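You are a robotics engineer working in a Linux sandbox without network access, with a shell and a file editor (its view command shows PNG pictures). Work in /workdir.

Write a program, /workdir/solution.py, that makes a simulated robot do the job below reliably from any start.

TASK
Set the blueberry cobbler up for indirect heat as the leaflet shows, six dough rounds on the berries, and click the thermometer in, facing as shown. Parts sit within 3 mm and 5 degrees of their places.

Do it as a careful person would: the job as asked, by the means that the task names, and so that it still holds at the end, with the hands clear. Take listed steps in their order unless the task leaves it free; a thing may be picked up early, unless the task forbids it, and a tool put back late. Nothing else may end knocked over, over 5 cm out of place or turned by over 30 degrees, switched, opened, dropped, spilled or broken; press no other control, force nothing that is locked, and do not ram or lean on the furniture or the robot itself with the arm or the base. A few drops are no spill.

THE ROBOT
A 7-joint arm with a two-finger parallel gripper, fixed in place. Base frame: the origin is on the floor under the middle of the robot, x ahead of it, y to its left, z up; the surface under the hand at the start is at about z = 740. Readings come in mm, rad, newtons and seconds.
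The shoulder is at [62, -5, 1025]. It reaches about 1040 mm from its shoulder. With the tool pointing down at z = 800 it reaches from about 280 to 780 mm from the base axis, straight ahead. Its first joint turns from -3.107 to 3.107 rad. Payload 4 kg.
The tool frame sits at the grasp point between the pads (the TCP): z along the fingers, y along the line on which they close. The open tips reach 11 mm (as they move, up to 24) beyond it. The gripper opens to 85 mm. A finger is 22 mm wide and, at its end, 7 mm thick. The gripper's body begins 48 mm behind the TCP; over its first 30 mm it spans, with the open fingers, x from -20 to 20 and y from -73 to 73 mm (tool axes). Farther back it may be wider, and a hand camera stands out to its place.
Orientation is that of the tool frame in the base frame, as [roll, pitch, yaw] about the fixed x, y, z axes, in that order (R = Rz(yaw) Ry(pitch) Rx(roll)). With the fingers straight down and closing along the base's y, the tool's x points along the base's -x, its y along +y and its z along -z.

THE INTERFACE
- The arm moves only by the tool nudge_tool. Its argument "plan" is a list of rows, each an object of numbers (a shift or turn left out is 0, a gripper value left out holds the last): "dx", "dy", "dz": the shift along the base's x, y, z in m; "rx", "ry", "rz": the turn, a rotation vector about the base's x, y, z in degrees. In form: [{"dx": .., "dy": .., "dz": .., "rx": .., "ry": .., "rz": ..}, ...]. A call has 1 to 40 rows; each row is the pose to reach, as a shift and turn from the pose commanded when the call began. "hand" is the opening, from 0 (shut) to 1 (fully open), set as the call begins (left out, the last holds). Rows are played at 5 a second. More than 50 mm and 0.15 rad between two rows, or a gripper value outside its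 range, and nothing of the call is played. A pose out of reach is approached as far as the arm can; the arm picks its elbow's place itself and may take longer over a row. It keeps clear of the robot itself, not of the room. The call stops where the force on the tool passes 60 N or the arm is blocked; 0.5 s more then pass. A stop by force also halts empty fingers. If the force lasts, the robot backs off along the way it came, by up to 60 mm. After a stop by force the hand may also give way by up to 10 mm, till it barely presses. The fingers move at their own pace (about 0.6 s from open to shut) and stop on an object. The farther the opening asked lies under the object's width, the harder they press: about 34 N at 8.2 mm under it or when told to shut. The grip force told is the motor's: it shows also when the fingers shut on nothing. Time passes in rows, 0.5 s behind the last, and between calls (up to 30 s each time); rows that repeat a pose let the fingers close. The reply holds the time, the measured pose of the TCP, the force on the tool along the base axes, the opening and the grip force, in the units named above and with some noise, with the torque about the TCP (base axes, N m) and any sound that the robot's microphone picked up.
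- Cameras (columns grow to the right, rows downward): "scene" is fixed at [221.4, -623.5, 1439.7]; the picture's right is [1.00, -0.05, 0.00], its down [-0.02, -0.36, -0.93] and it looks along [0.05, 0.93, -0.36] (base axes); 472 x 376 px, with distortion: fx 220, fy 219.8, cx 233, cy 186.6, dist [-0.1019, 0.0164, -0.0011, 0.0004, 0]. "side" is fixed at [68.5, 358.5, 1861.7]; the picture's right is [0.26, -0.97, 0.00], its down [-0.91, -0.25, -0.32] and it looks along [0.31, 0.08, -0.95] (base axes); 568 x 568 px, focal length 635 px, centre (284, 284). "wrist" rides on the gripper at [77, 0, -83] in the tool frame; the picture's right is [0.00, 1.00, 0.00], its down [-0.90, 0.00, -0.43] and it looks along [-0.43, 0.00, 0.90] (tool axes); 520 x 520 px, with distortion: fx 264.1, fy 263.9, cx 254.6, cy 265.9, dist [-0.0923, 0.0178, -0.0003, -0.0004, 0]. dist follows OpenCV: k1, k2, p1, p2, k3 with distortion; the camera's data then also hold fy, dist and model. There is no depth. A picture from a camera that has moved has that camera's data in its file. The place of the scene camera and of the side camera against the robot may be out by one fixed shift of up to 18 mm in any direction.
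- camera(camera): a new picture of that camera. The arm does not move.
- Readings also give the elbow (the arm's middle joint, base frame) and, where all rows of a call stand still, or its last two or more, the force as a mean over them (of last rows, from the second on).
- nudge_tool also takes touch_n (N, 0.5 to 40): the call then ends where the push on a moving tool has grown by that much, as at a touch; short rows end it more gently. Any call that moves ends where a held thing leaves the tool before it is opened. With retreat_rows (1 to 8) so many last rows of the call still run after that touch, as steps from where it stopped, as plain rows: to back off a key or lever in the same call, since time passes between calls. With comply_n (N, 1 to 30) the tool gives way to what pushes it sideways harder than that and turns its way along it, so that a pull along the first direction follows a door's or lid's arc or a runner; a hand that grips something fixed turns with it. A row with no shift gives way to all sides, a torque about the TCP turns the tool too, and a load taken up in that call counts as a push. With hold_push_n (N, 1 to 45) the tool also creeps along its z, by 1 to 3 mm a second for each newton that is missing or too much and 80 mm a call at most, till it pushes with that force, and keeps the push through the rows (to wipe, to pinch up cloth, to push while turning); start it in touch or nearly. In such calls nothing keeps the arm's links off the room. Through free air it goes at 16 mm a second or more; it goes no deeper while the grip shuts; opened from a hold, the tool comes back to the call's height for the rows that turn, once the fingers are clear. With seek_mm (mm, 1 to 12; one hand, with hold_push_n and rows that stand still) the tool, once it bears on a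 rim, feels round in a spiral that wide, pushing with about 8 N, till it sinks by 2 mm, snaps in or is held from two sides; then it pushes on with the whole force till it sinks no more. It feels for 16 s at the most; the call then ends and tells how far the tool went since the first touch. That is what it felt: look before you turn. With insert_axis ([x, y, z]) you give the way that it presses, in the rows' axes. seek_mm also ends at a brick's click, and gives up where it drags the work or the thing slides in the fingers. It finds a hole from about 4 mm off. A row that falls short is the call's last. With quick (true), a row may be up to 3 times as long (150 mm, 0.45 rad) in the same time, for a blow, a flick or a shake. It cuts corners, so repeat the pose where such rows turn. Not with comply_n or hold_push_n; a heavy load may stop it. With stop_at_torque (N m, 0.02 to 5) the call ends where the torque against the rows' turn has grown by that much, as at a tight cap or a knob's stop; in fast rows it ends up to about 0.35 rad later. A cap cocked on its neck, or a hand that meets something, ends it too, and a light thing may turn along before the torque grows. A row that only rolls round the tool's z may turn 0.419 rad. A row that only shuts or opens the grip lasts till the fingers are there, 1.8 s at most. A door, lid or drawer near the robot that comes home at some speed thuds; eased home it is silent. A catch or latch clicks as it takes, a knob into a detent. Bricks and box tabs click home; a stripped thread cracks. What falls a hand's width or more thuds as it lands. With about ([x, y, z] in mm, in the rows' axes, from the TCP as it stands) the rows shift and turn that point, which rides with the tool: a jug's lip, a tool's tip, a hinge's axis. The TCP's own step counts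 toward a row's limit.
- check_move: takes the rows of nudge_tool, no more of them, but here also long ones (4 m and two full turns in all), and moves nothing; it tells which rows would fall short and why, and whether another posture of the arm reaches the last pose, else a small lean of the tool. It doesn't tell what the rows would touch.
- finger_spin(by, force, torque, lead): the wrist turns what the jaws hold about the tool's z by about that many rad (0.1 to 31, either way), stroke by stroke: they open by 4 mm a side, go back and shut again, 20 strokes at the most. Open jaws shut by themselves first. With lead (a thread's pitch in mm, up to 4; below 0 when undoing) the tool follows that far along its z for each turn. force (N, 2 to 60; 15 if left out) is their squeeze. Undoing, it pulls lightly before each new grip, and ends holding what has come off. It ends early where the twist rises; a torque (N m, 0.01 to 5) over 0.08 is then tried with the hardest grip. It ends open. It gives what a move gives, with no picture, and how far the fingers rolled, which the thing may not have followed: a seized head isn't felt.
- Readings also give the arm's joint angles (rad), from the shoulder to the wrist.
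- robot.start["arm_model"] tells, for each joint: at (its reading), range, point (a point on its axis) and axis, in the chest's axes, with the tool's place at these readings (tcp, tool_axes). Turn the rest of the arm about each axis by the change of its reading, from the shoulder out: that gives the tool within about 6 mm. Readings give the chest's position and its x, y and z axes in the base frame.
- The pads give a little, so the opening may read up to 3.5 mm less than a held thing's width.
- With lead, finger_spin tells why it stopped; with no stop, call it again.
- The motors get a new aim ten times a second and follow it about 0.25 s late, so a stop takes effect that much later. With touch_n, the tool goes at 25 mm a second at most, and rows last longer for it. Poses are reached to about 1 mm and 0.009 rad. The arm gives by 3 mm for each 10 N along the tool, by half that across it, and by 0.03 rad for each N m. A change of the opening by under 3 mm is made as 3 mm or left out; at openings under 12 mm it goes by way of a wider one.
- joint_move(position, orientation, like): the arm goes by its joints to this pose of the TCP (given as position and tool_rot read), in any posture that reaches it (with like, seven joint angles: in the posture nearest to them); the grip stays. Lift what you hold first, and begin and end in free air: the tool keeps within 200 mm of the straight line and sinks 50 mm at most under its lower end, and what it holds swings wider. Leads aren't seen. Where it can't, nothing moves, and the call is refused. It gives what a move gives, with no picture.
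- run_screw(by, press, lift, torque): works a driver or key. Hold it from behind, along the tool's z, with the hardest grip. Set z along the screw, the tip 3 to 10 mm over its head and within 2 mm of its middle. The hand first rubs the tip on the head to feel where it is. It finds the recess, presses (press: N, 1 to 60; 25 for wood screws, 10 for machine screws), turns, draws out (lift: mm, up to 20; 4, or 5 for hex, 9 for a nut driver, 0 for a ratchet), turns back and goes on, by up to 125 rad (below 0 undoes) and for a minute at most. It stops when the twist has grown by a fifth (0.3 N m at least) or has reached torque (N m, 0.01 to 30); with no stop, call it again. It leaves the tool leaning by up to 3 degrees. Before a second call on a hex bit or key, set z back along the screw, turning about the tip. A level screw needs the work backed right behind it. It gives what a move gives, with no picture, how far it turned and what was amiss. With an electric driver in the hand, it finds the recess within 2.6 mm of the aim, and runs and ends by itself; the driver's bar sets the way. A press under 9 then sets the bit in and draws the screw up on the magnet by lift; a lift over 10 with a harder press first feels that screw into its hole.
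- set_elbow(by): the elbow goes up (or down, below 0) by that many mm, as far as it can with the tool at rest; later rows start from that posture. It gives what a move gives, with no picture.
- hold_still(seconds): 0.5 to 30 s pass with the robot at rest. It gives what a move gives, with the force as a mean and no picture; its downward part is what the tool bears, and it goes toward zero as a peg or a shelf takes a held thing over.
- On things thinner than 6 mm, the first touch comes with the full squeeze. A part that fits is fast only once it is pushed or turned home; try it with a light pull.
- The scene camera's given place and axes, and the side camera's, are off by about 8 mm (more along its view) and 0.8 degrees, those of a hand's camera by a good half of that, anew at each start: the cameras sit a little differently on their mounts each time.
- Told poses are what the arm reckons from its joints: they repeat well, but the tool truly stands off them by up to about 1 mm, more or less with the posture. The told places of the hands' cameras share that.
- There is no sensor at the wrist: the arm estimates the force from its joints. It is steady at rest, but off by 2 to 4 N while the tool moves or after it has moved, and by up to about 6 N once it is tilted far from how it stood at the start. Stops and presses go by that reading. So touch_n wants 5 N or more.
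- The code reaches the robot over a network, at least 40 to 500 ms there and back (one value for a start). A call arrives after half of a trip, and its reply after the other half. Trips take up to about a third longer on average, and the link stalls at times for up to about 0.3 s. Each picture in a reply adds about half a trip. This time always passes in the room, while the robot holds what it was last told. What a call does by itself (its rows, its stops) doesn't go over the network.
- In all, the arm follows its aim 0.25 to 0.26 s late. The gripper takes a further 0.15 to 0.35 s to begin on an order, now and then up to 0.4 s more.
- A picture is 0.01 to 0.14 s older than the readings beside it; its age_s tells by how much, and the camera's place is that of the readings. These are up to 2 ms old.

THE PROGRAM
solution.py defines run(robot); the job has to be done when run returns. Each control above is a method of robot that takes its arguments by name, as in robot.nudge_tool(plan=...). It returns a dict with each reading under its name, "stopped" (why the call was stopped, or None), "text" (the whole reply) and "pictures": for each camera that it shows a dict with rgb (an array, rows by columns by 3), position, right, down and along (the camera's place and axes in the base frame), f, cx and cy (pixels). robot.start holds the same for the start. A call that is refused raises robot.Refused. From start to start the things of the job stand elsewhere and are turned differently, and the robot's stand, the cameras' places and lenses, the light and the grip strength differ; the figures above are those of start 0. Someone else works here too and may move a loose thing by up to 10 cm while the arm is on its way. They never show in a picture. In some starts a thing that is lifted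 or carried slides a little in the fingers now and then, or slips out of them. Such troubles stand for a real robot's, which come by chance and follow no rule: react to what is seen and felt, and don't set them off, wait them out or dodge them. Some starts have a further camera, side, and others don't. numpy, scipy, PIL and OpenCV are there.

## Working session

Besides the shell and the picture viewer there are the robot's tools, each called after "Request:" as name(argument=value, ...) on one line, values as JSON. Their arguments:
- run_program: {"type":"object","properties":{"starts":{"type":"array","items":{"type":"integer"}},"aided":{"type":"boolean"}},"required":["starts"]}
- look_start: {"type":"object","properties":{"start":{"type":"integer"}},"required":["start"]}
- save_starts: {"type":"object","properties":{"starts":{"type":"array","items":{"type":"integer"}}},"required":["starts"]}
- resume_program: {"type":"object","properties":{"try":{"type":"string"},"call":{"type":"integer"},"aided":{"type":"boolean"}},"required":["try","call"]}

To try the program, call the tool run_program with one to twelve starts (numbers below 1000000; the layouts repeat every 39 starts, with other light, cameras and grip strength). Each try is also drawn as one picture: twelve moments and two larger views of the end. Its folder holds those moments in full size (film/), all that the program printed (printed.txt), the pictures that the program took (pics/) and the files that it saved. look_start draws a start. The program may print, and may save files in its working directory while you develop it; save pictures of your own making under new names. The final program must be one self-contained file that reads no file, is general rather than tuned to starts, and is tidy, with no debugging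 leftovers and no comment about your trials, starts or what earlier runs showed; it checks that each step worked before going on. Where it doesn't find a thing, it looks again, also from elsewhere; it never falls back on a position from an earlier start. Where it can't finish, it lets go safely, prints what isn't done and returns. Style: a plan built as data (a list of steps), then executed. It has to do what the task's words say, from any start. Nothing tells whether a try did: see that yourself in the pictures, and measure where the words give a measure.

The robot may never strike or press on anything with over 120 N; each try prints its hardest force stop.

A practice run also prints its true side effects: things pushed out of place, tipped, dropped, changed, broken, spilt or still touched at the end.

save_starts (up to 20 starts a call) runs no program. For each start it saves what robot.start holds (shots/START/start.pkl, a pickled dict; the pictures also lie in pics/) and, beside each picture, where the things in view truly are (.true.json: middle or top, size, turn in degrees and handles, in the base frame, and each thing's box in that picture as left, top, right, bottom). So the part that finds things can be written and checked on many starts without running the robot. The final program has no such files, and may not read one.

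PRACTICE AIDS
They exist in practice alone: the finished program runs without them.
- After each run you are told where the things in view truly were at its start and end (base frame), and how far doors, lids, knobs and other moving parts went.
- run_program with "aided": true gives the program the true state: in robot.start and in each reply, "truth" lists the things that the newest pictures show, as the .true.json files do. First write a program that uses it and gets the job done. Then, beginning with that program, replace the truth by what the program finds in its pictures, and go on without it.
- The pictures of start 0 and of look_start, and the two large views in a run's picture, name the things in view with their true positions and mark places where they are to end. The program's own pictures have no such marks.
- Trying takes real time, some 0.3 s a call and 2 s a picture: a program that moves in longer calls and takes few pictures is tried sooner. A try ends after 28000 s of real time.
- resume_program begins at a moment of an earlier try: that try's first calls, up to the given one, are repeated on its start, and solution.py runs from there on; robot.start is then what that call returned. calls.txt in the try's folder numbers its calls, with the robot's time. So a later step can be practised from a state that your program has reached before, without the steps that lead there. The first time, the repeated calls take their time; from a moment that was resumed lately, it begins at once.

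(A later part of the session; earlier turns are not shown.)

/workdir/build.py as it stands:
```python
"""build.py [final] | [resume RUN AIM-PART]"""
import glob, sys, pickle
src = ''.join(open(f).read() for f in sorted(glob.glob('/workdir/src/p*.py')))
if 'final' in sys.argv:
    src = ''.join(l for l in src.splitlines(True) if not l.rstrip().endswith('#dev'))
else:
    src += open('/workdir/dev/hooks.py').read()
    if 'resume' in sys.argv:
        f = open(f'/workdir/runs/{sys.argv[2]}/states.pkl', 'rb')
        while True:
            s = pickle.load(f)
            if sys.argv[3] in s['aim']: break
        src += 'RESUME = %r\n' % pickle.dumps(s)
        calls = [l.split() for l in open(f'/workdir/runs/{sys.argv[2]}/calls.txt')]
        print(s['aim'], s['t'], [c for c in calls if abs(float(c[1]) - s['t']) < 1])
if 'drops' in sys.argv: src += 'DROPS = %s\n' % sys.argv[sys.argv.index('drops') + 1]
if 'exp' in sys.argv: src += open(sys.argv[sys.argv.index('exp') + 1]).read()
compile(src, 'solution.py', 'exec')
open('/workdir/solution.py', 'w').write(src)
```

Request:
run_program(starts=[119,120,121,122,123,124,125,126,127,128], aided=true)

```text
start 119: the program ran to its end; ended at 553 s after 301 calls; force stops 0; side effects: none; picture: runs/053_start119/film.png
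truly, at the start (base frame, mm): iron baking grate middle [497.0, 439.0, 757.0], turned -92.0 degrees; heat shield middle [477.0, 698.0, 750.0], turned 0.0 degrees; wire trivet middle [508.0, 102.0, 755.0], turned -86.0 degrees; blueberry dish middle [315.0, 121.0, 766.0], turned -76.0 degrees; dough round middle [245.0, 613.0, 750.0], turned 101.0 degrees; dough round middle [228.0, 446.0, 758.0], turned 12.0 degrees; dough round middle [250.0, 365.0, 758.0], turned -44.0 degrees; dough round middle [321.0, 509.0, 758.0], turned 98.0 degrees; dough round middle [324.0, 441.0, 758.0], turned 2.0 degrees; dough round middle [327.0, 318.0, 756.0], turned 55.0 degrees; grate thermometer middle [288.0, 808.0, 748.0], turned 145.0 degrees; floured board middle [287.0, 441.0, 744.0], turned -90.0 degrees; leaflet middle [747.0, 448.0, 873.0], turned -80.0 degrees; wooden block middle [275.0, 685.0, 751.0], turned -90.0 degrees
truly, at the end (base frame, mm): iron baking grate middle [497.0, 439.0, 757.0], turned -92.0 degrees; heat shield middle [496.0, 454.0, 767.0], turned 88.0 degrees; wire trivet middle [498.0, 454.0, 776.0], turned -92.0 degrees; blueberry dish middle [498.0, 454.0, 817.0], turned 88.0 degrees; dough round middle [522.0, 398.0, 835.0], turned 69.0 degrees; dough round middle [466.0, 399.0, 835.0], turned 25.0 degrees; dough round middle [472.0, 511.0, 835.0], turned -61.0 degrees; dough round middle [525.0, 452.0, 835.0], turned 11.0 degrees; dough round middle [528.0, 509.0, 835.0], turned -14.0 degrees; dough round middle [470.0, 456.0, 835.0], turned 2.0 degrees; grate thermometer middle [414.0, 311.0, 798.0], turned -92.0 degrees; floured board middle [287.0, 441.0, 744.0], turned -90.0 degrees; leaflet middle [747.0, 448.0, 873.0], turned -80.0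 degrees; wooden block middle [275.0, 685.0, 751.0], turned -90.0 degrees
Trouble with the back middle dough round: the dough round isn't where it was.
Done.

start 120: the program ran to its end; ended at 661 s after 360 calls; force stops 0; side effects: none; picture: runs/053_start120/film.png
truly, at the start (base frame, mm): iron baking grate middle [452.0, -446.0, 757.0], turned 177.0 degrees; heat shield middle [763.0, -410.0, 750.0], turned -86.0 degrees; wire trivet middle [146.0, -566.0, 755.0], turned -121.0 degrees; blueberry dish middle [204.0, -243.0, 766.0], turned 174.0 degrees; dough round middle [588.0, -182.0, 756.0], turned -6.0 degrees; dough round middle [481.0, -210.0, 758.0], turned -160.0 degrees; dough round middle [389.0, -185.0, 758.0], turned -49.0 degrees; dough round middle [598.0, -281.0, 757.0], turned 90.0 degrees; dough round middle [468.0, -293.0, 758.0], turned 88.0 degrees; dough round middle [401.0, -280.0, 758.0], turned -68.0 degrees; grate thermometer middle [841.0, -329.0, 767.0], turned 105.0 degrees; gas valve middle [-100.0, -435.0, 764.0], turned -146.0 degrees; gas valve middle [-100.0, -365.0, 764.0], turned -163.0 degrees; gas valve middle [-100.0, -295.0, 764.0], turned 180.0 degrees; sealing washer middle [-185.0, -365.0, 762.0], turned -180.0 degrees; peg board middle [-185.0, -365.0, 753.0], turned 180.0 degrees
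truly, at the end (base frame, mm): iron baking grate middle [452.0, -446.0, 757.0], turned 177.0 degrees; heat shield middle [465.0, -446.0, 767.0], turned -3.0 degrees; wire trivet middle [466.0, -447.0, 776.0], turned 177.0 degrees; blueberry dish middle [467.0, -447.0, 817.0], turned -3.0 degrees; dough round middle [467.0, -419.0, 835.0], turned -18.0 degrees; dough round middle [464.0, -475.0, 835.0], turned 152.0 degrees; dough round middle [411.0, -417.0, 835.0], turned -66.0 degrees; dough round middle [523.0, -421.0, 835.0], turned 58.0 degrees; dough round middle [409.0, -472.0, 835.0], turned 71.0 degrees; dough round middle [520.0, -478.0, 835.0], turned -79.0 degrees; grate thermometer middle [325.0, -362.0, 798.0], turned 177.0 degrees; floured board middle [479.0, -247.0, 744.0], turned 177.0 degrees; leaflet middle [503.0, -680.0, 873.0], turned 179.0 degrees; wooden block middle [735.0, -225.0, 751.0], turned -180.0 degrees
Done.

start 121: the program ran to its end; ended at 506 s after 285 calls; force stops 0; side effects: none; picture: runs/053_start121/film.png
truly, at the start (base frame, mm): iron baking grate middle [691.0, 158.0, 757.0], turned -91.0 degrees; heat shield middle [659.0, 466.0, 750.0], turned 96.0 degrees; wire trivet middle [792.0, -160.0, 755.0], turned -102.0 degrees; blueberry dish middle [488.0, -134.0, 766.0], turned -94.0 degrees; dough round middle [451.0, 314.0, 758.0], turned 25.0 degrees; dough round middle [425.0, 232.0, 757.0], turned 168.0 degrees; dough round middle [438.0, 85.0, 757.0], turned 72.0 degrees; dough round middle [511.0, 71.0, 754.0], turned 156.0 degrees; dough round middle [530.0, 205.0, 758.0], turned 2.0 degrees; dough round middle [443.0, 160.0, 758.0], turned 16.0 degrees; grate thermometer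 middle [456.0, 552.0, 748.0], turned -92.0 degrees; floured board middle [493.0, 205.0, 744.0], turned -90.0 degrees; wooden block middle [475.0, 435.0, 751.0], turned -90.0 degrees
truly, at the end (base frame, mm): iron baking grate middle [691.0, 158.0, 757.0], turned -91.0 degrees; heat shield middle [691.0, 172.0, 767.0], turned 89.0 degrees; wire trivet middle [691.0, 172.0, 776.0], turned -91.0 degrees; blueberry dish middle [692.0, 173.0, 817.0], turned 89.0 degrees; dough round middle [665.0, 229.0, 835.0], turned 24.0 degrees; dough round middle [662.0, 118.0, 835.0], turned 57.0 degrees; dough round middle [720.0, 172.0, 835.0], turned 134.0 degrees; dough round middle [718.0, 115.0, 835.0], turned 176.0 degrees; dough round middle [664.0, 173.0, 835.0], turned -12.0 degrees; dough round middle [721.0, 229.0, 835.0], turned -30.0 degrees; grate thermometer middle [609.0, 29.0, 798.0], turned -91.0 degrees; floured board middle [493.0, 205.0, 744.0], turned -90.0 degrees; leaflet middle [928.0, 212.0, 873.0], turned -84.0 degrees; wooden block middle [475.0, 435.0, 751.0], turned -90.0 degrees
Trouble with the front middle dough round: the dough round isn't where it was.
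Done.

start 122: the program ran to its end; ended at 627 s after 354 calls; force stops 0; side effects: none; picture: runs/053_start122/film.png
truly, at the start (base frame, mm): iron baking grate middle [505.0, 402.0, 757.0], turned -90.0 degrees; heat shield middle [461.0, 665.0, 750.0], turned -2.0 degrees; wire trivet middle [522.0, 55.0, 755.0], turned -92.0 degrees; blueberry dish middle [323.0, 117.0, 766.0], turned -88.0 degrees; dough round middle [223.0, 486.0, 757.0], turned 109.0 degrees; dough round middle [239.0, 412.0, 758.0], turned 126.0 degrees; dough round middle [323.0, 413.0, 758.0], turned -1.0 degrees; dough round middle [223.0, 325.0, 757.0], turned -144.0 degrees; dough round middle [298.0, 563.0, 750.0], turned -160.0 degrees; dough round middle [333.0, 312.0, 758.0], turned 13.0 degrees; grate thermometer middle [217.0, 558.0, 748.0], turned 39.0 degrees; floured board middle [293.0, 405.0, 744.0], turned -90.0 degrees; wooden block middle [275.0, 635.0, 751.0], turned -90.0 degrees
truly, at the end (base frame, mm): iron baking grate middle [505.0, 402.0, 757.0], turned -90.0 degrees; heat shield middle [506.0, 417.0, 767.0], turned -91.0 degrees; wire trivet middle [506.0, 417.0, 776.0], turned -90.0 degrees; blueberry dish middle [506.0, 418.0, 817.0], turned 89.0 degrees; dough round middle [531.0, 361.0, 835.0], turned -172.0 degrees; dough round middle [534.0, 416.0, 835.0], turned 66.0 degrees; dough round middle [478.0, 362.0, 835.0], turned -16.0 degrees; dough round middle [479.0, 474.0, 835.0], turned 116.0 degrees; dough round middle [533.0, 473.0, 835.0], turned -99.0 degrees; dough round middle [478.0, 418.0, 835.0], turned -27.0 degrees; grate thermometer middle [426.0, 272.0, 798.0], turned -90.0 degrees; floured board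 middle [293.0, 405.0, 744.0], turned -90.0 degrees; leaflet middle [749.0, 446.0, 873.0], turned -82.0 degrees; wooden block middle [275.0, 635.0, 751.0], turned -90.0 degrees
Done.

start 123: the program ran to its end; ended at 616 s after 343 calls; force stops 0; side effects: none; picture: runs/053_start123/film.png
truly, at the start (base frame, mm): iron baking grate middle [612.0, -138.0, 757.0], turned -135.0 degrees; heat shield middle [770.0, 66.0, 750.0], turned -44.0 degrees; wire trivet middle [510.0, -484.0, 755.0], turned 133.0 degrees; blueberry dish middle [249.0, -244.0, 766.0], turned -144.0 degrees; dough round middle [562.0, 117.0, 756.0], turned -41.0 degrees; dough round middle [478.0, 54.0, 758.0], turned 49.0 degrees; dough round middle [413.0, 16.0, 758.0], turned -99.0 degrees; dough round middle [576.0, 26.0, 758.0], turned -71.0 degrees; dough round middle [517.0, -22.0, 758.0], turned -48.0 degrees; dough round middle [478.0, -73.0, 758.0], turned 24.0 degrees; grate thermometer middle [766.0, 267.0, 748.0], turned 38.0 degrees; floured board middle [494.0, 6.0, 744.0], turned -140.0 degrees; wooden block middle [644.0, 184.0, 751.0], turned -135.0 degrees; leaflet middle [792.0, -303.0, 873.0], turned -127.0 degrees
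truly, at the end (base frame, mm): iron baking grate middle [612.0, -138.0, 757.0], turned -135.0 degrees; heat shield middle [622.0, -127.0, 767.0], turned 45.0 degrees; wire trivet middle [621.0, -127.0, 776.0], turned -135.0 degrees; blueberry dish middle [621.0, -128.0, 817.0], turned 45.0 degrees; dough round middle [602.0, -108.0, 835.0], turned -93.0 degrees; dough round middle [640.0, -67.0, 835.0], turned 49.0 degrees; dough round middle [561.0, -147.0, 835.0], turned -62.0 degrees; dough round middle [641.0, -147.0, 835.0], turned -94.0 degrees; dough round middle [681.0, -107.0, 835.0], turned -56.0 degrees; dough round middle [601.0, -186.0, 835.0], turned 32.0 degrees; grate thermometer middle [464.0, -175.0, 798.0], turned -135.0 degrees; floured board middle [493.0, 6.0, 744.0], turned -140.0 degrees; leaflet middle [792.0, -303.0, 873.0], turned -127.0 degrees; wooden block middle [644.0, 184.0, 751.0], turned -135.0 degrees
Trouble with the front left dough round: the dough round isn't where it was.
Done.

start 124: the program ran to its end; ended at 667 s after 322 calls; force stops 0; side effects: none; picture: runs/053_start124/film.png
truly, at the start (base frame, mm): iron baking grate middle [385.0, -430.0, 757.0], turned -180.0 degrees; heat shield middle [653.0, -387.0, 750.0], turned -89.0 degrees; wire trivet middle [40.0, -568.0, 755.0], turned 59.0 degrees; blueberry dish middle [56.0, -242.0, 766.0], turned 178.0 degrees; dough round middle [458.0, -185.0, 758.0], turned -151.0 degrees; dough round middle [764.0, -229.0, 750.0], turned -87.0 degrees; dough round middle [300.0, -179.0, 756.0], turned 105.0 degrees; dough round middle [498.0, -285.0, 758.0], turned -149.0 degrees; dough round middle [406.0, -286.0, 758.0], turned -87.0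 degrees; dough round middle [312.0, -255.0, 758.0], turned -63.0 degrees; grate thermometer middle [573.0, -197.0, 748.0], turned -174.0 degrees; wooden block middle [635.0, -225.0, 751.0], turned -180.0 degrees; floured board middle [405.0, -249.0, 744.0], turned -179.0 degrees
truly, at the end (base frame, mm): iron baking grate middle [385.0, -430.0, 757.0], turned -180.0 degrees; heat shield middle [398.0, -430.0, 767.0], turned 0.0 degrees; wire trivet middle [398.0, -430.0, 776.0], turned 0.0 degrees; blueberry dish middle [399.0, -430.0, 817.0], turned 180.0 degrees; dough round middle [456.0, -402.0, 835.0], turned -173.0 degrees; dough round middle [398.0, -402.0, 835.0], turned -137.0 degrees; dough round middle [343.0, -402.0, 835.0], turned 89.0 degrees; dough round middle [454.0, -458.0, 835.0], turned 128.0 degrees; dough round middle [343.0, -459.0, 835.0], turned -87.0 degrees; dough round middle [399.0, -458.0, 835.0], turned 59.0 degrees; grate thermometer middle [254.0, -352.0, 798.0], turned -180.0 degrees; floured board middle [405.0, -249.0, 744.0], turned -179.0 degrees; leaflet middle [409.0, -682.0, 873.0], turned -173.0 degrees; wooden block middle [635.0, -225.0, 751.0], turned -180.0 degrees
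Trouble with the heat shield on the grate: the heat shield isn't where it was.
Trouble with the back middle dough round: the dough round isn't in the fingers.
Done.

start 125: the program ran to its end; ended at 737 s after 339 calls; force stops 0; side effects: none; picture: runs/053_start125/film.png
truly, at the start (base frame, mm): iron baking grate middle [545.0, 455.0, 757.0], turned -91.0 degrees; heat shield middle [528.0, 754.0, 750.0], turned -171.0 degrees; wire trivet middle [583.0, 100.0, 755.0], turned -72.0 degrees; blueberry dish middle [368.0, 150.0, 766.0], turned -87.0 degrees; dough round middle [311.0, 513.0, 758.0], turned -142.0 degrees; dough round middle [397.0, 416.0, 758.0], turned 27.0 degrees; dough round middle [307.0, 330.0, 758.0], turned 75.0 degrees; dough round middle [398.0, 495.0, 758.0], turned -20.0 degrees; dough round middle [325.0, 814.0, 750.0], turned 112.0 degrees; dough round middle [401.0, 344.0, 758.0], turned 26.0 degrees; grate thermometer middle [381.0, 551.0, 753.0], turned -175.0 degrees; floured board middle [362.0, 419.0, 744.0], turned -89.0 degrees; wooden block middle [325.0, 685.0, 751.0], turned -90.0 degrees
truly, at the end (base frame, mm): iron baking grate middle [545.0, 455.0, 757.0], turned -91.0 degrees; heat shield middle [544.0, 470.0, 767.0], turned -91.0 degrees; wire trivet middle [545.0, 471.0, 776.0], turned -91.0 degrees; blueberry dish middle [545.0, 470.0, 817.0], turned 89.0 degrees; dough round middle [516.0, 415.0, 835.0], turned -167.0 degrees; dough round middle [574.0, 470.0, 835.0], turned -11.0 degrees; dough round middle [517.0, 527.0, 835.0], turned -59.0 degrees; dough round middle [572.0, 413.0, 835.0], turned 1.0 degrees; dough round middle [517.0, 470.0, 835.0], turned 43.0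 degrees; dough round middle [574.0, 526.0, 835.0], turned 62.0 degrees; grate thermometer middle [464.0, 326.0, 798.0], turned -91.0 degrees; floured board middle [362.0, 419.0, 744.0], turned -89.0 degrees; wooden block middle [325.0, 685.0, 751.0], turned -90.0 degrees; leaflet middle [803.0, 478.0, 873.0], turned -98.0 degrees
Done.

start 126: the program ran to its end; ended at 535 s after 291 calls; force stops 0; side effects: none; picture: runs/053_start126/film.png
truly, at the start (base frame, mm): iron baking grate middle [587.0, 384.0, 757.0], turned -85.0 degrees; heat shield middle [603.0, 690.0, 750.0], turned 84.0 degrees; wire trivet middle [651.0, 12.0, 755.0], turned -95.0 degrees; blueberry dish middle [442.0, 42.0, 766.0], turned 75.0 degrees; dough round middle [405.0, 568.0, 750.0], turned 140.0 degrees; dough round middle [356.0, 405.0, 758.0], turned -67.0 degrees; dough round middle [324.0, 322.0, 757.0], turned 13.0 degrees; dough round middle [430.0, 481.0, 758.0], turned -21.0 degrees; dough round middle [430.0, 405.0, 758.0], turned 2.0 degrees; dough round middle [420.0, 238.0, 750.0], turned -30.0 degrees; grate thermometer middle [503.0, 732.0, 748.0], turned -19.0 degrees; floured board middle [393.0, 405.0, 744.0], turned -90.0 degrees; wooden block middle [374.0, 683.0, 751.0], turned -82.0 degrees
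truly, at the end (base frame, mm): iron baking grate middle [587.0, 384.0, 757.0], turned -84.0 degrees; heat shield middle [587.0, 399.0, 767.0], turned 96.0 degrees; wire trivet middle [586.0, 399.0, 776.0], turned -85.0 degrees; blueberry dish middle [586.0, 398.0, 817.0], turned -85.0 degrees; dough round middle [563.0, 340.0, 835.0], turned 124.0 degrees; dough round middle [619.0, 345.0, 835.0], turned -75.0 degrees; dough round middle [552.0, 450.0, 835.0], turned 36.0 degrees; dough round middle [614.0, 400.0, 835.0], turned -53.0 degrees; dough round middle [608.0, 457.0, 835.0], turned -1.0 degrees; dough round middle [558.0, 395.0, 835.0], turned -45.0 degrees; grate thermometer middle [521.0, 247.0, 798.0], turned -84.0 degrees; floured board middle [393.0, 405.0, 744.0], turned -90.0 degrees; leaflet middle [849.0, 407.0, 873.0], turned -86.0 degrees; wooden block middle [374.0, 683.0, 751.0], turned -82.0 degrees
Done.

start 127: the program ran to its end; ended at 791 s after 419 calls; force stops 0; side effects: none; picture: runs/053_start127/film.png
truly, at the start (base frame, mm): iron baking grate middle [530.0, 435.0, 757.0], turned -90.0 degrees; heat shield middle [566.0, 738.0, 750.0], turned 14.0 degrees; wire trivet middle [550.0, 143.0, 755.0], turned -90.0 degrees; blueberry dish middle [383.0, 81.0, 766.0], turned 85.0 degrees; dough round middle [290.0, 376.0, 758.0], turned -76.0 degrees; dough round middle [348.0, 764.0, 750.0], turned 37.0 degrees; dough round middle [280.0, 294.0, 754.0], turned 154.0 degrees; dough round middle [381.0, 497.0, 758.0], turned -103.0 degrees; dough round middle [373.0, 600.0, 750.0], turned 10.0 degrees; dough round middle [372.0, 353.0, 758.0], turned 26.0 degrees; grate thermometer middle [242.0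, 679.0, 747.0], turned 81.0 degrees; floured board middle [333.0, 428.0, 744.0], turned -89.0 degrees; wooden block middle [325.0, 685.0, 751.0], turned -90.0 degrees
truly, at the end (base frame, mm): iron baking grate middle [530.0, 435.0, 757.0], turned -90.0 degrees; heat shield middle [529.0, 449.0, 767.0], turned 90.0 degrees; wire trivet middle [528.0, 450.0, 776.0], turned -90.0 degrees; blueberry dish middle [529.0, 450.0, 817.0], turned -89.0 degrees; dough round middle [501.0, 393.0, 835.0], turned -90.0 degrees; dough round middle [558.0, 392.0, 835.0], turned -100.0 degrees; dough round middle [501.0, 505.0, 835.0], turned 56.0 degrees; dough round middle [557.0, 507.0, 835.0], turned -117.0 degrees; dough round middle [558.0, 450.0, 835.0], turned -43.0 degrees; dough round middle [503.0, 449.0, 835.0], turned -10.0 degrees; grate thermometer middle [452.0, 304.0, 798.0], turned -89.0 degrees; floured board middle [333.0, 428.0, 744.0], turned -89.0 degrees; leaflet middle [765.0, 395.0, 873.0], turned -83.0 degrees; wooden block middle [325.0, 685.0, 751.0], turned -90.0 degrees
Trouble with the dish on the trivet: the dish isn't where it was.
Done.

start 128: the program ran to its end; ended at 764 s after 404 calls; force stops 0; side effects: none; picture: runs/053_start128/film.png
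truly, at the start (base frame, mm): iron baking grate middle [593.0, -449.0, 757.0], turned -179.0 degrees; heat shield middle [894.0, -420.0, 750.0], turned 0.0 degrees; wire trivet middle [240.0, -530.0, 755.0], turned -85.0 degrees; blueberry dish middle [281.0, -269.0, 766.0], turned -173.0 degrees; dough round middle [710.0, -207.0, 758.0], turned 115.0 degrees; dough round middle [605.0, -217.0, 758.0], turned -156.0 degrees; dough round middle [491.0, -194.0, 758.0], turned 32.0 degrees; dough round middle [682.0, -289.0, 758.0], turned -110.0 degrees; dough round middle [606.0, -291.0, 758.0], turned -87.0 degrees; dough round middle [530.0, -292.0, 758.0], turned -64.0 degrees; grate thermometer middle [794.0, -185.0, 748.0], turned -78.0 degrees; gas valve middle [0.0, -435.0, 764.0], turned -146.0 degrees; gas valve middle [0.0, -365.0, 764.0], turned -163.0 degrees; gas valve middle [0.0, -295.0, 764.0], turned 180.0 degrees; floured board middle [605.0, -254.0, 744.0], turned -179.0 degrees; leaflet middle [589.0, -703.0, 873.0], turned -173.0 degrees
truly, at the end (base frame, mm): iron baking grate middle [593.0, -449.0, 757.0], turned -179.0 degrees; heat shield middle [607.0, -448.0, 767.0], turned 1.0 degrees; wire trivet middle [607.0, -448.0, 776.0], turned 1.0 degrees; blueberry dish middle [607.0, -447.0, 817.0], turned 1.0 degrees; dough round middle [552.0, -477.0, 835.0], turned 86.0 degrees; dough round middle [664.0, -476.0, 835.0], turned -133.0 degrees; dough round middle [606.0, -420.0, 835.0], turned 139.0 degrees; dough round middle [550.0, -421.0, 835.0], turned -95.0 degrees; dough round middle [608.0, -476.0, 835.0], turned -115.0 degrees; dough round middle [662.0, -420.0, 835.0], turned -71.0 degrees; grate thermometer middle [461.0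, -373.0, 798.0], turned -179.0 degrees; floured board middle [606.0, -254.0, 744.0], turned -179.0 degrees; leaflet middle [589.0, -703.0, 873.0], turned -173.0 degrees; wooden block middle [835.0, -225.0, 751.0], turned -180.0 degrees
Trouble with the heat shield on the grate: the heat shield isn't in the fingers.
Trouble with the front middle dough round: the dough round isn't in the fingers.
Done.
```

```bash
cd /workdir; python3 dev/rep.py 053 | cut -c1-190 | grep -v "grip \|  rounds \|snap" | head -90
```

```text
##### 053_start119 == None t 552.90
back middle dough rou !! Trouble with the back middle dough round: the dough round isn't where it was.
  END shi 1.8 z767 a0 | tri 1.1 z776 a0 | dis 1.1 z817 a0 | rou 2.5 z835 | rou 1.8 z835 | rou 1.2 z835 | rou 0.5 z835 | rou 1.2 z835 | rou 2.1 z835 | the 0.6 z798 a0
##### 053_start120 == None t 661.20
ing the parts to be l #12 near thermometer [ 851.  -325.2  758.2] tilt 30.5 err [-2.4 -1.5 -1.1] yaw 8.1 truetilt 125
ing the parts to be l #15 hold (0.83 True [-0.9  0.1  0.6] [ 0.2  0.2 15. ]) 45.30 35.70 err [ 0.4  4.5 -1.1] yaw 20.5 truetilt 119
heat shield on the gr nudge 138.00 stopped in row 6: the force on the tool changed by ()  (5.26 0.25) (-1.10 0.70 0.80) 2.80 31.40
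dish on the trivet t  #41 sits dish (0 0) 0.84 miss 2.20 [-2.  -0.6] err [-1.5  0.   0.1] yaw 0.2 truetilt 0
  END shi 1.2 z767 a0 | tri 0.3 z776 a0 | dis 1.1 z817 a0 | rou 0.5 z835 | rou 0.6 z835 | rou 1.3 z835 | rou 0.8 z835 | rou 0.5 z835 | rou 0.6 z835 | the 1.0 z798 a0
##### 053_start121 == None t 506.30
front middle dough ro !! Trouble with the front middle dough round: the dough round isn't where it was.
  END shi 0.2 z767 a0 | tri 0.2 z776 a0 | dis 1.3 z817 a0 | rou 0.9 z835 | rou 1.5 z835 | rou 0.9 z835 | rou 0.6 z835 | rou 0.9 z835 | rou 1.7 z835 | the 1.7 z798 a0
##### 053_start122 == None t 626.70
dish on the trivet t  #42 sits dish (0 0) 0.89 miss 2.43 [-2.1 -0.8] err [-1.4 -0.7 -0. ] yaw 0.5 truetilt 0
back middle dough rou nudge 415.40 stopped in row 1: the held thing left the tool; th ()  (7.07 0.42) (1.20 1.30 -2.10) 41.80 0.10
back middle dough rou #73 down 0.26 -3.39
back middle dough rou #74 sits dough round (0 28) 0.92 miss 5.54 [1.5 5.3] err [-0.3 -0.1 -0. ] yaw 0.0 truetilt 0
  END shi 1.4 z767 a-1 | tri 1.4 z776 a0 | dis 2.2 z817 a-1 | rou 2.2 z835 | rou 1.0 z835 | rou 2.2 z835 | rou 2.8 z835 | rou 1.0 z835 | rou 2.2 z835 | the 1.1 z798 a0
##### 053_start123 == None t 615.40
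heat shield on the gr #14 near heat shield [767.9  65.4 740.3] tilt 0.0 err [-2.1 -0.6  0.3] yaw 0.2 truetilt 0
trivet in the shield  #20 near trivet [ 507.7 -483.1  740.3] tilt 0.0 err [-2.3  0.9  0.3] yaw 0.4 truetilt 0
dish on the trivet t  #31 sits dish (0 0) 0.94 miss 2.39 [-2.2  1. ] err [-2.7 -1.1  0.5] yaw -0.2 truetilt 0
dish on the trivet t  #34 near dish [ 617.9 -125.6  791.5] tilt 0.0 err [-2.1  0.4  0.5] yaw -0.0 truetilt 0
front left dough roun !! Trouble with the front left dough round: the dough round isn't where it was.
back middle dough rou #68 near dough round [573.9  26.3 758.3] tilt 0.0 err [-2.1  0.3  0.3] yaw 0.0 truetilt 0
  END shi 1.1 z767 a0 | tri 1.4 z776 a0 | dis 0.9 z817 a0 | rou 0.3 z835 | rou 2.4 z835 | rou 1.8 z835 | rou 1.1 z835 | rou 1.3 z835 | rou 1.9 z835 | the 0.6 z798 a0
##### 053_start124 == None t 666.20
heat shield on the gr !! Trouble with the heat shield on the grate: the heat shield isn't where it was.
front middle dough ro nudge 257.80 stopped in row 14: the held thing left the tool; t ()  (23.30 2.85) (0.40 0.00 -0.90) 40.80 1.30
back middle dough rou nudge 382.70 stopped in row 11: the held thing left the tool; t ()  (0.27 0.14) (-2.00 2.20 -0.30) 42.90 0.30
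back middle dough rou lost 42.90 0.30
back middle dough rou !! Trouble with the back middle dough round: the dough round isn't in the fingers.
thermometer clicked i #88 hold (0.81 True [-0.1 -0.3 -0.1] [ 0.1 -1.2 -5.8]) 45.50 42.20 err [-0.5  0.1  0.3] yaw 0.3 truetilt 92
thermometer clicked i #89 hold (0.87 True [-0.2 -0.2 -0.8] [ 0.  -1.1 -6.2]) 45.50 42.10 err [-0.3  0.3  0.4] yaw 73.4 truetilt 1
  END shi 1.0 z767 a0 | tri 1.0 z776 a0 | dis 0.0 z817 a0 | rou 1.0 z835 | rou 1.0 z835 | rou 0.0 z835 | rou 1.0 z835 | rou 1.0 z835 | rou 0.0 z835 | the 0.5 z798 a0
##### 053_start125 == None t 736.20
dish on the trivet t  #28 sits dish (0 0) 0.91 miss 2.15 [-2.1 -0.2] err [-0.9  1.1  1.7] yaw -0.2 truetilt 0
dish on the trivet t  #38 near dish [544.6 469.9 792.3] tilt 1.1 err [-0.8  2.2  1.3] yaw 0.2 truetilt 0
thermometer clicked i #86 hold (0.72 True [ 0.  -0.2  0.2] [-0.2  6.2  0.8]) 46.00 37.70 err [-0.8  0.7  0.7] yaw -0.5 truetilt 99
thermometer clicked i #87 hold (0.85 True [ 0.7 -0.2 -0.6] [-0.2  5.1  1.3]) 46.00 37.70 err [ 0.5 -0.3 -0.2] yaw 0.2 truetilt 102
  END shi 1.6 z767 a0 | tri 2.0 z776 a0 | dis 1.0 z817 a0 | rou 1.5 z835 | rou 1.7 z835 | rou 2.0 z835 | rou 0.5 z835 | rou 0.6 z835 | rou 1.5 z835 | the 0.7 z798 a0
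##### 053_start126 == None t 534.30
heat shield on the gr #13 hold (0.95 False [-0.4  0.1  0.2] [-3.1  0.1 -0.6]) 3.20 34.50 err [-0.1 -0.2 -3.1] yaw -0.8 truetilt 2
dish on the trivet t  #34 hold (0.59 False [1.8 0.1 2.7] [-1.  -0.6  0.3]) 3.50 34.80 err [ 1.   1.6 -3.4] yaw -0.9 truetilt 1
  END shi 1.8 z767 a0 | tri 1.2 z776 a-1 | dis 0.5 z817 a-1 | rou 0.9 z835 | rou 0.3 z835 | rou 0.7 z835 | rou 1.1 z835 | rou 0.7 z835 | rou 0.3 z835 | the 2.3 z798 a0
##### 053_start127 == None t 790.30
dish on the trivet t  !! Trouble with the dish on the trivet: the dish isn't where it was.
dish on the trivet t  #30 hold (0.62 False [ 1.  -0.3  3.9] [ 5.4 -0.4  0.2]) 5.00 27.20 err [ 1.5  0.8 -3.4] yaw -0.3 truetilt 6
dish on the trivet t  #31 sits dish (0 0) 0.83 miss 2.41 [-1.6 -1.8] err [-0.8 -0.8  0.8] yaw 0.2 truetilt 0
dish on the trivet t  #44 hold (0.62 False [ 1.4 -0.1  3.1] [ 4.9 -0.5  0.3]) 5.00 27.10 err [ 1.   0.8 -3.6] yaw 0.0 truetilt 5
dish on the trivet t  #50 hold (0.62 False [ 0.5 -0.   2.5] [ 4.  -0.7  0. ]) 4.70 27.00 err [ 1.2  0.6 -3.1] yaw -0.7 truetilt 5
dish on the trivet t  #51 hold (0.61 False [ 0.9 -0.1  2.6] [ 5.4 -0.5  0.2]) 5.00 27.90 err [ 1.   0.3 -3.2] yaw -0.3 truetilt 6
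dish on the trivet t  nudge 317.00 stopped in row 6: the force on the tool changed by ()  (3.46 0.54) (-0.60 0.40 -3.60) 4.00 25.80
front middle dough ro #59 sits dish (0 0) 0.76 miss 2.21 [-0.3  1.7] err [ 0.1  0.5 -0.5] yaw -0.5 truetilt 0
front left dough roun #77 sits dish (0 0) 0.74 miss 2.19 [-0.3  1.5] err [-0.   0.6 -0.5] yaw -0.4 truetilt 0
  END shi 1.0 z767 a0 | tri 2.2 z776 a0 | dis 1.4 z817 a1 | rou 1.0 z835 | rou 1.0 z835 | rou 1.0 z835 | rou 2.2 z835 | rou 1.0 z835 | rou 1.0 z835 | the 0.5 z798 a1
##### 053_start128 == None t 763.20
heat shield on the gr nudge 75.20 stopped in row 6: the held thing left the tool; th ()  (15.20 0.08) (3.30 0.00 0.70) 0.00 30.60
heat shield on the gr lost 0.00 30.60
heat shield on the gr !! Trouble with the heat shield on the grate: the heat shield isn't in the fingers.
heat shield on the gr #17 hold (0.89 False [1.7 0.6 2.9] [0.6 0.3 0.3]) 3.30 33.20 err [ 3.5  0.1 -0.5] yaw -0.1 truetilt 1
front middle dough ro #43 near dough round [ 490.1 -193.8  760.1] tilt 0.2 err [-0.9  0.2  2.1] yaw 0.0 truetilt 0
front middle dough ro lost 41.20 0.00
front middle dough ro !! Trouble with the front middle dough round: the dough round isn't in the fingers.
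front right dough rou #67 sits dish (0 0) 0.84 miss 2.35 [0.1 2.3] err [0.4 1.2 3.1] yaw 0.2 truetilt 0
back middle dough rou #70 near dough round [ 605.7 -289.9  760.1] tilt 1.1 err [-0.3  1.1  2.1] yaw 0.0 truetilt 0
back middle dough rou #73 sits dough round (-56 -28) 0.90 miss 2.52 [-0.2  0.1] err [0.9 0.7 0.5] yaw 0.0 truetilt 0
back middle dough rou #73 sits dough round (0 28) 0.92 miss 2.29 [-0.7  0.2] err [0.5 0.9 0.5] yaw 0.0 truetilt 0
back middle dough rou #76 near dough round [ 607.2 -475.5  837.3] tilt 3.3 err [0.2 1.5 2.3] yaw 0.0 truetilt 0
back left dough round #82 near dough round [ 604.5 -215.7  760.2] tilt 3.2 err [-0.5  1.3  2.2] yaw 0.0 truetilt 0
back right dough roun #92 sits dough round (56 28) 0.88 miss 3.47 [-2.3  0.7] err [0.2 0.7 0.5] yaw 0.0 truetilt 0
back right dough roun #95 near dough round [ 549.6 -476.4  837.3] tilt 2.3 err [0.6 0.6 2.3] yaw 0.0 truetilt 0
back right dough roun #98 sits dish (0 0) 0.83 miss 2.39 [0.1 2.4] err [-0.   1.3  3.1] yaw 0.1 truetilt 0
back right dough roun #98 sits dough round (-56 -28) 0.81 miss 2.46 [0.2 0. ] err [0.8 1.1 0.5] yaw 0.0 truetilt 0
back right dough roun #98 sits dough round (56 28) 0.77 miss 2.48 [2.2 0.9] err [-0.2  1.   0.5] yaw 0.0 truetilt 0
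back right dough roun nudge 651.10 stopped in row 1: the held thing left the tool; th ()  (35.80 0.06) (0.10 -1.80 -0.90) 42.20 1.30
thermometer clicked i #111 hold (0.79 True [ 0.4 -0.4 -0.8] [-0.  -0.8  4.9]) 45.50 37.90 err [0.  0.3 1.3] yaw 77.2 truetilt 5
thermometer clicked i #112 hold (0.69 True [ 0.4 -0.5 -0.3] [ 0.1 -1.2  4.9]) 45.50 37.40 err [1.1 0.8 0.6] yaw -20.2 truetilt 1
  END shi 0.8 z767 a0 | tri 0.8 z776 a0 | dis 1.8 z817 a0 | rou 0.9 z835 | rou 0.6 z835 | rou 0.9 z835 | rou 0.9 z835 | rou 0.9 z835 | rou 0.5 z835 | the 0.3 z798 a0
```

```bash
cd /workdir && python3 build.py final && python3 dev/lint.py; wc solution.py; cp solution.py dev/final_054.py; mkdir -p dev/src_ctx10_a && cp src/* dev/src_ctx10_a/ ; cat dev/chk.py
```

```text
 1856 11813 93748 solution.py
"""stdin lines: start | gx gy ga | sx sy sa | tx ty ta | dx dy da | 12 round coords | thx thy tha"""
import sys, numpy as np
for l in sys.stdin:
    if not l.strip(): continue
    n,g,s,t,d,r,h=[np.array(p.split(),float) for p in l.split('|')]
    a=np.radians(g[2]); R=np.array([[np.cos(a),np.sin(a)],[-np.sin(a),np.cos(a)]])
    L=lambda p:R@(p[:2]-g[:2])+(14,0)
    A=lambda p,m=180:(p[2]-g[2]+m/2)%m-m/2
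    rs=[L(p) for p in r.reshape(6,2)]; sp=[(np.clip(np.round(p[0]/56),-1,1)*56,np.sign(p[1])*28) for p in rs]
    assert len(set(sp))==6
    rd=[np.hypot(*(p-q)) for p,q in zip(rs,sp)]; rel=[np.hypot(*(p-q-L(d))) for p,q in zip(rs,sp)]
    print(int(n[0]),'shield %.1f a%d trivet %.1f a%d dish %.1f a%d (on trivet %.1f) rounds max %.1f (in dish %.1f) thermo %.1f a%d'%(np.hypot(*L(s)),A(s),np.hypot(*L(t)),A(t),np.hypot(*L(d)),A(d),np.hypot(*(L(d)-L(t))),max(rd),max(rel),np.hypot(*(L(h)-(144.5,-78))),A(h,360)))
```

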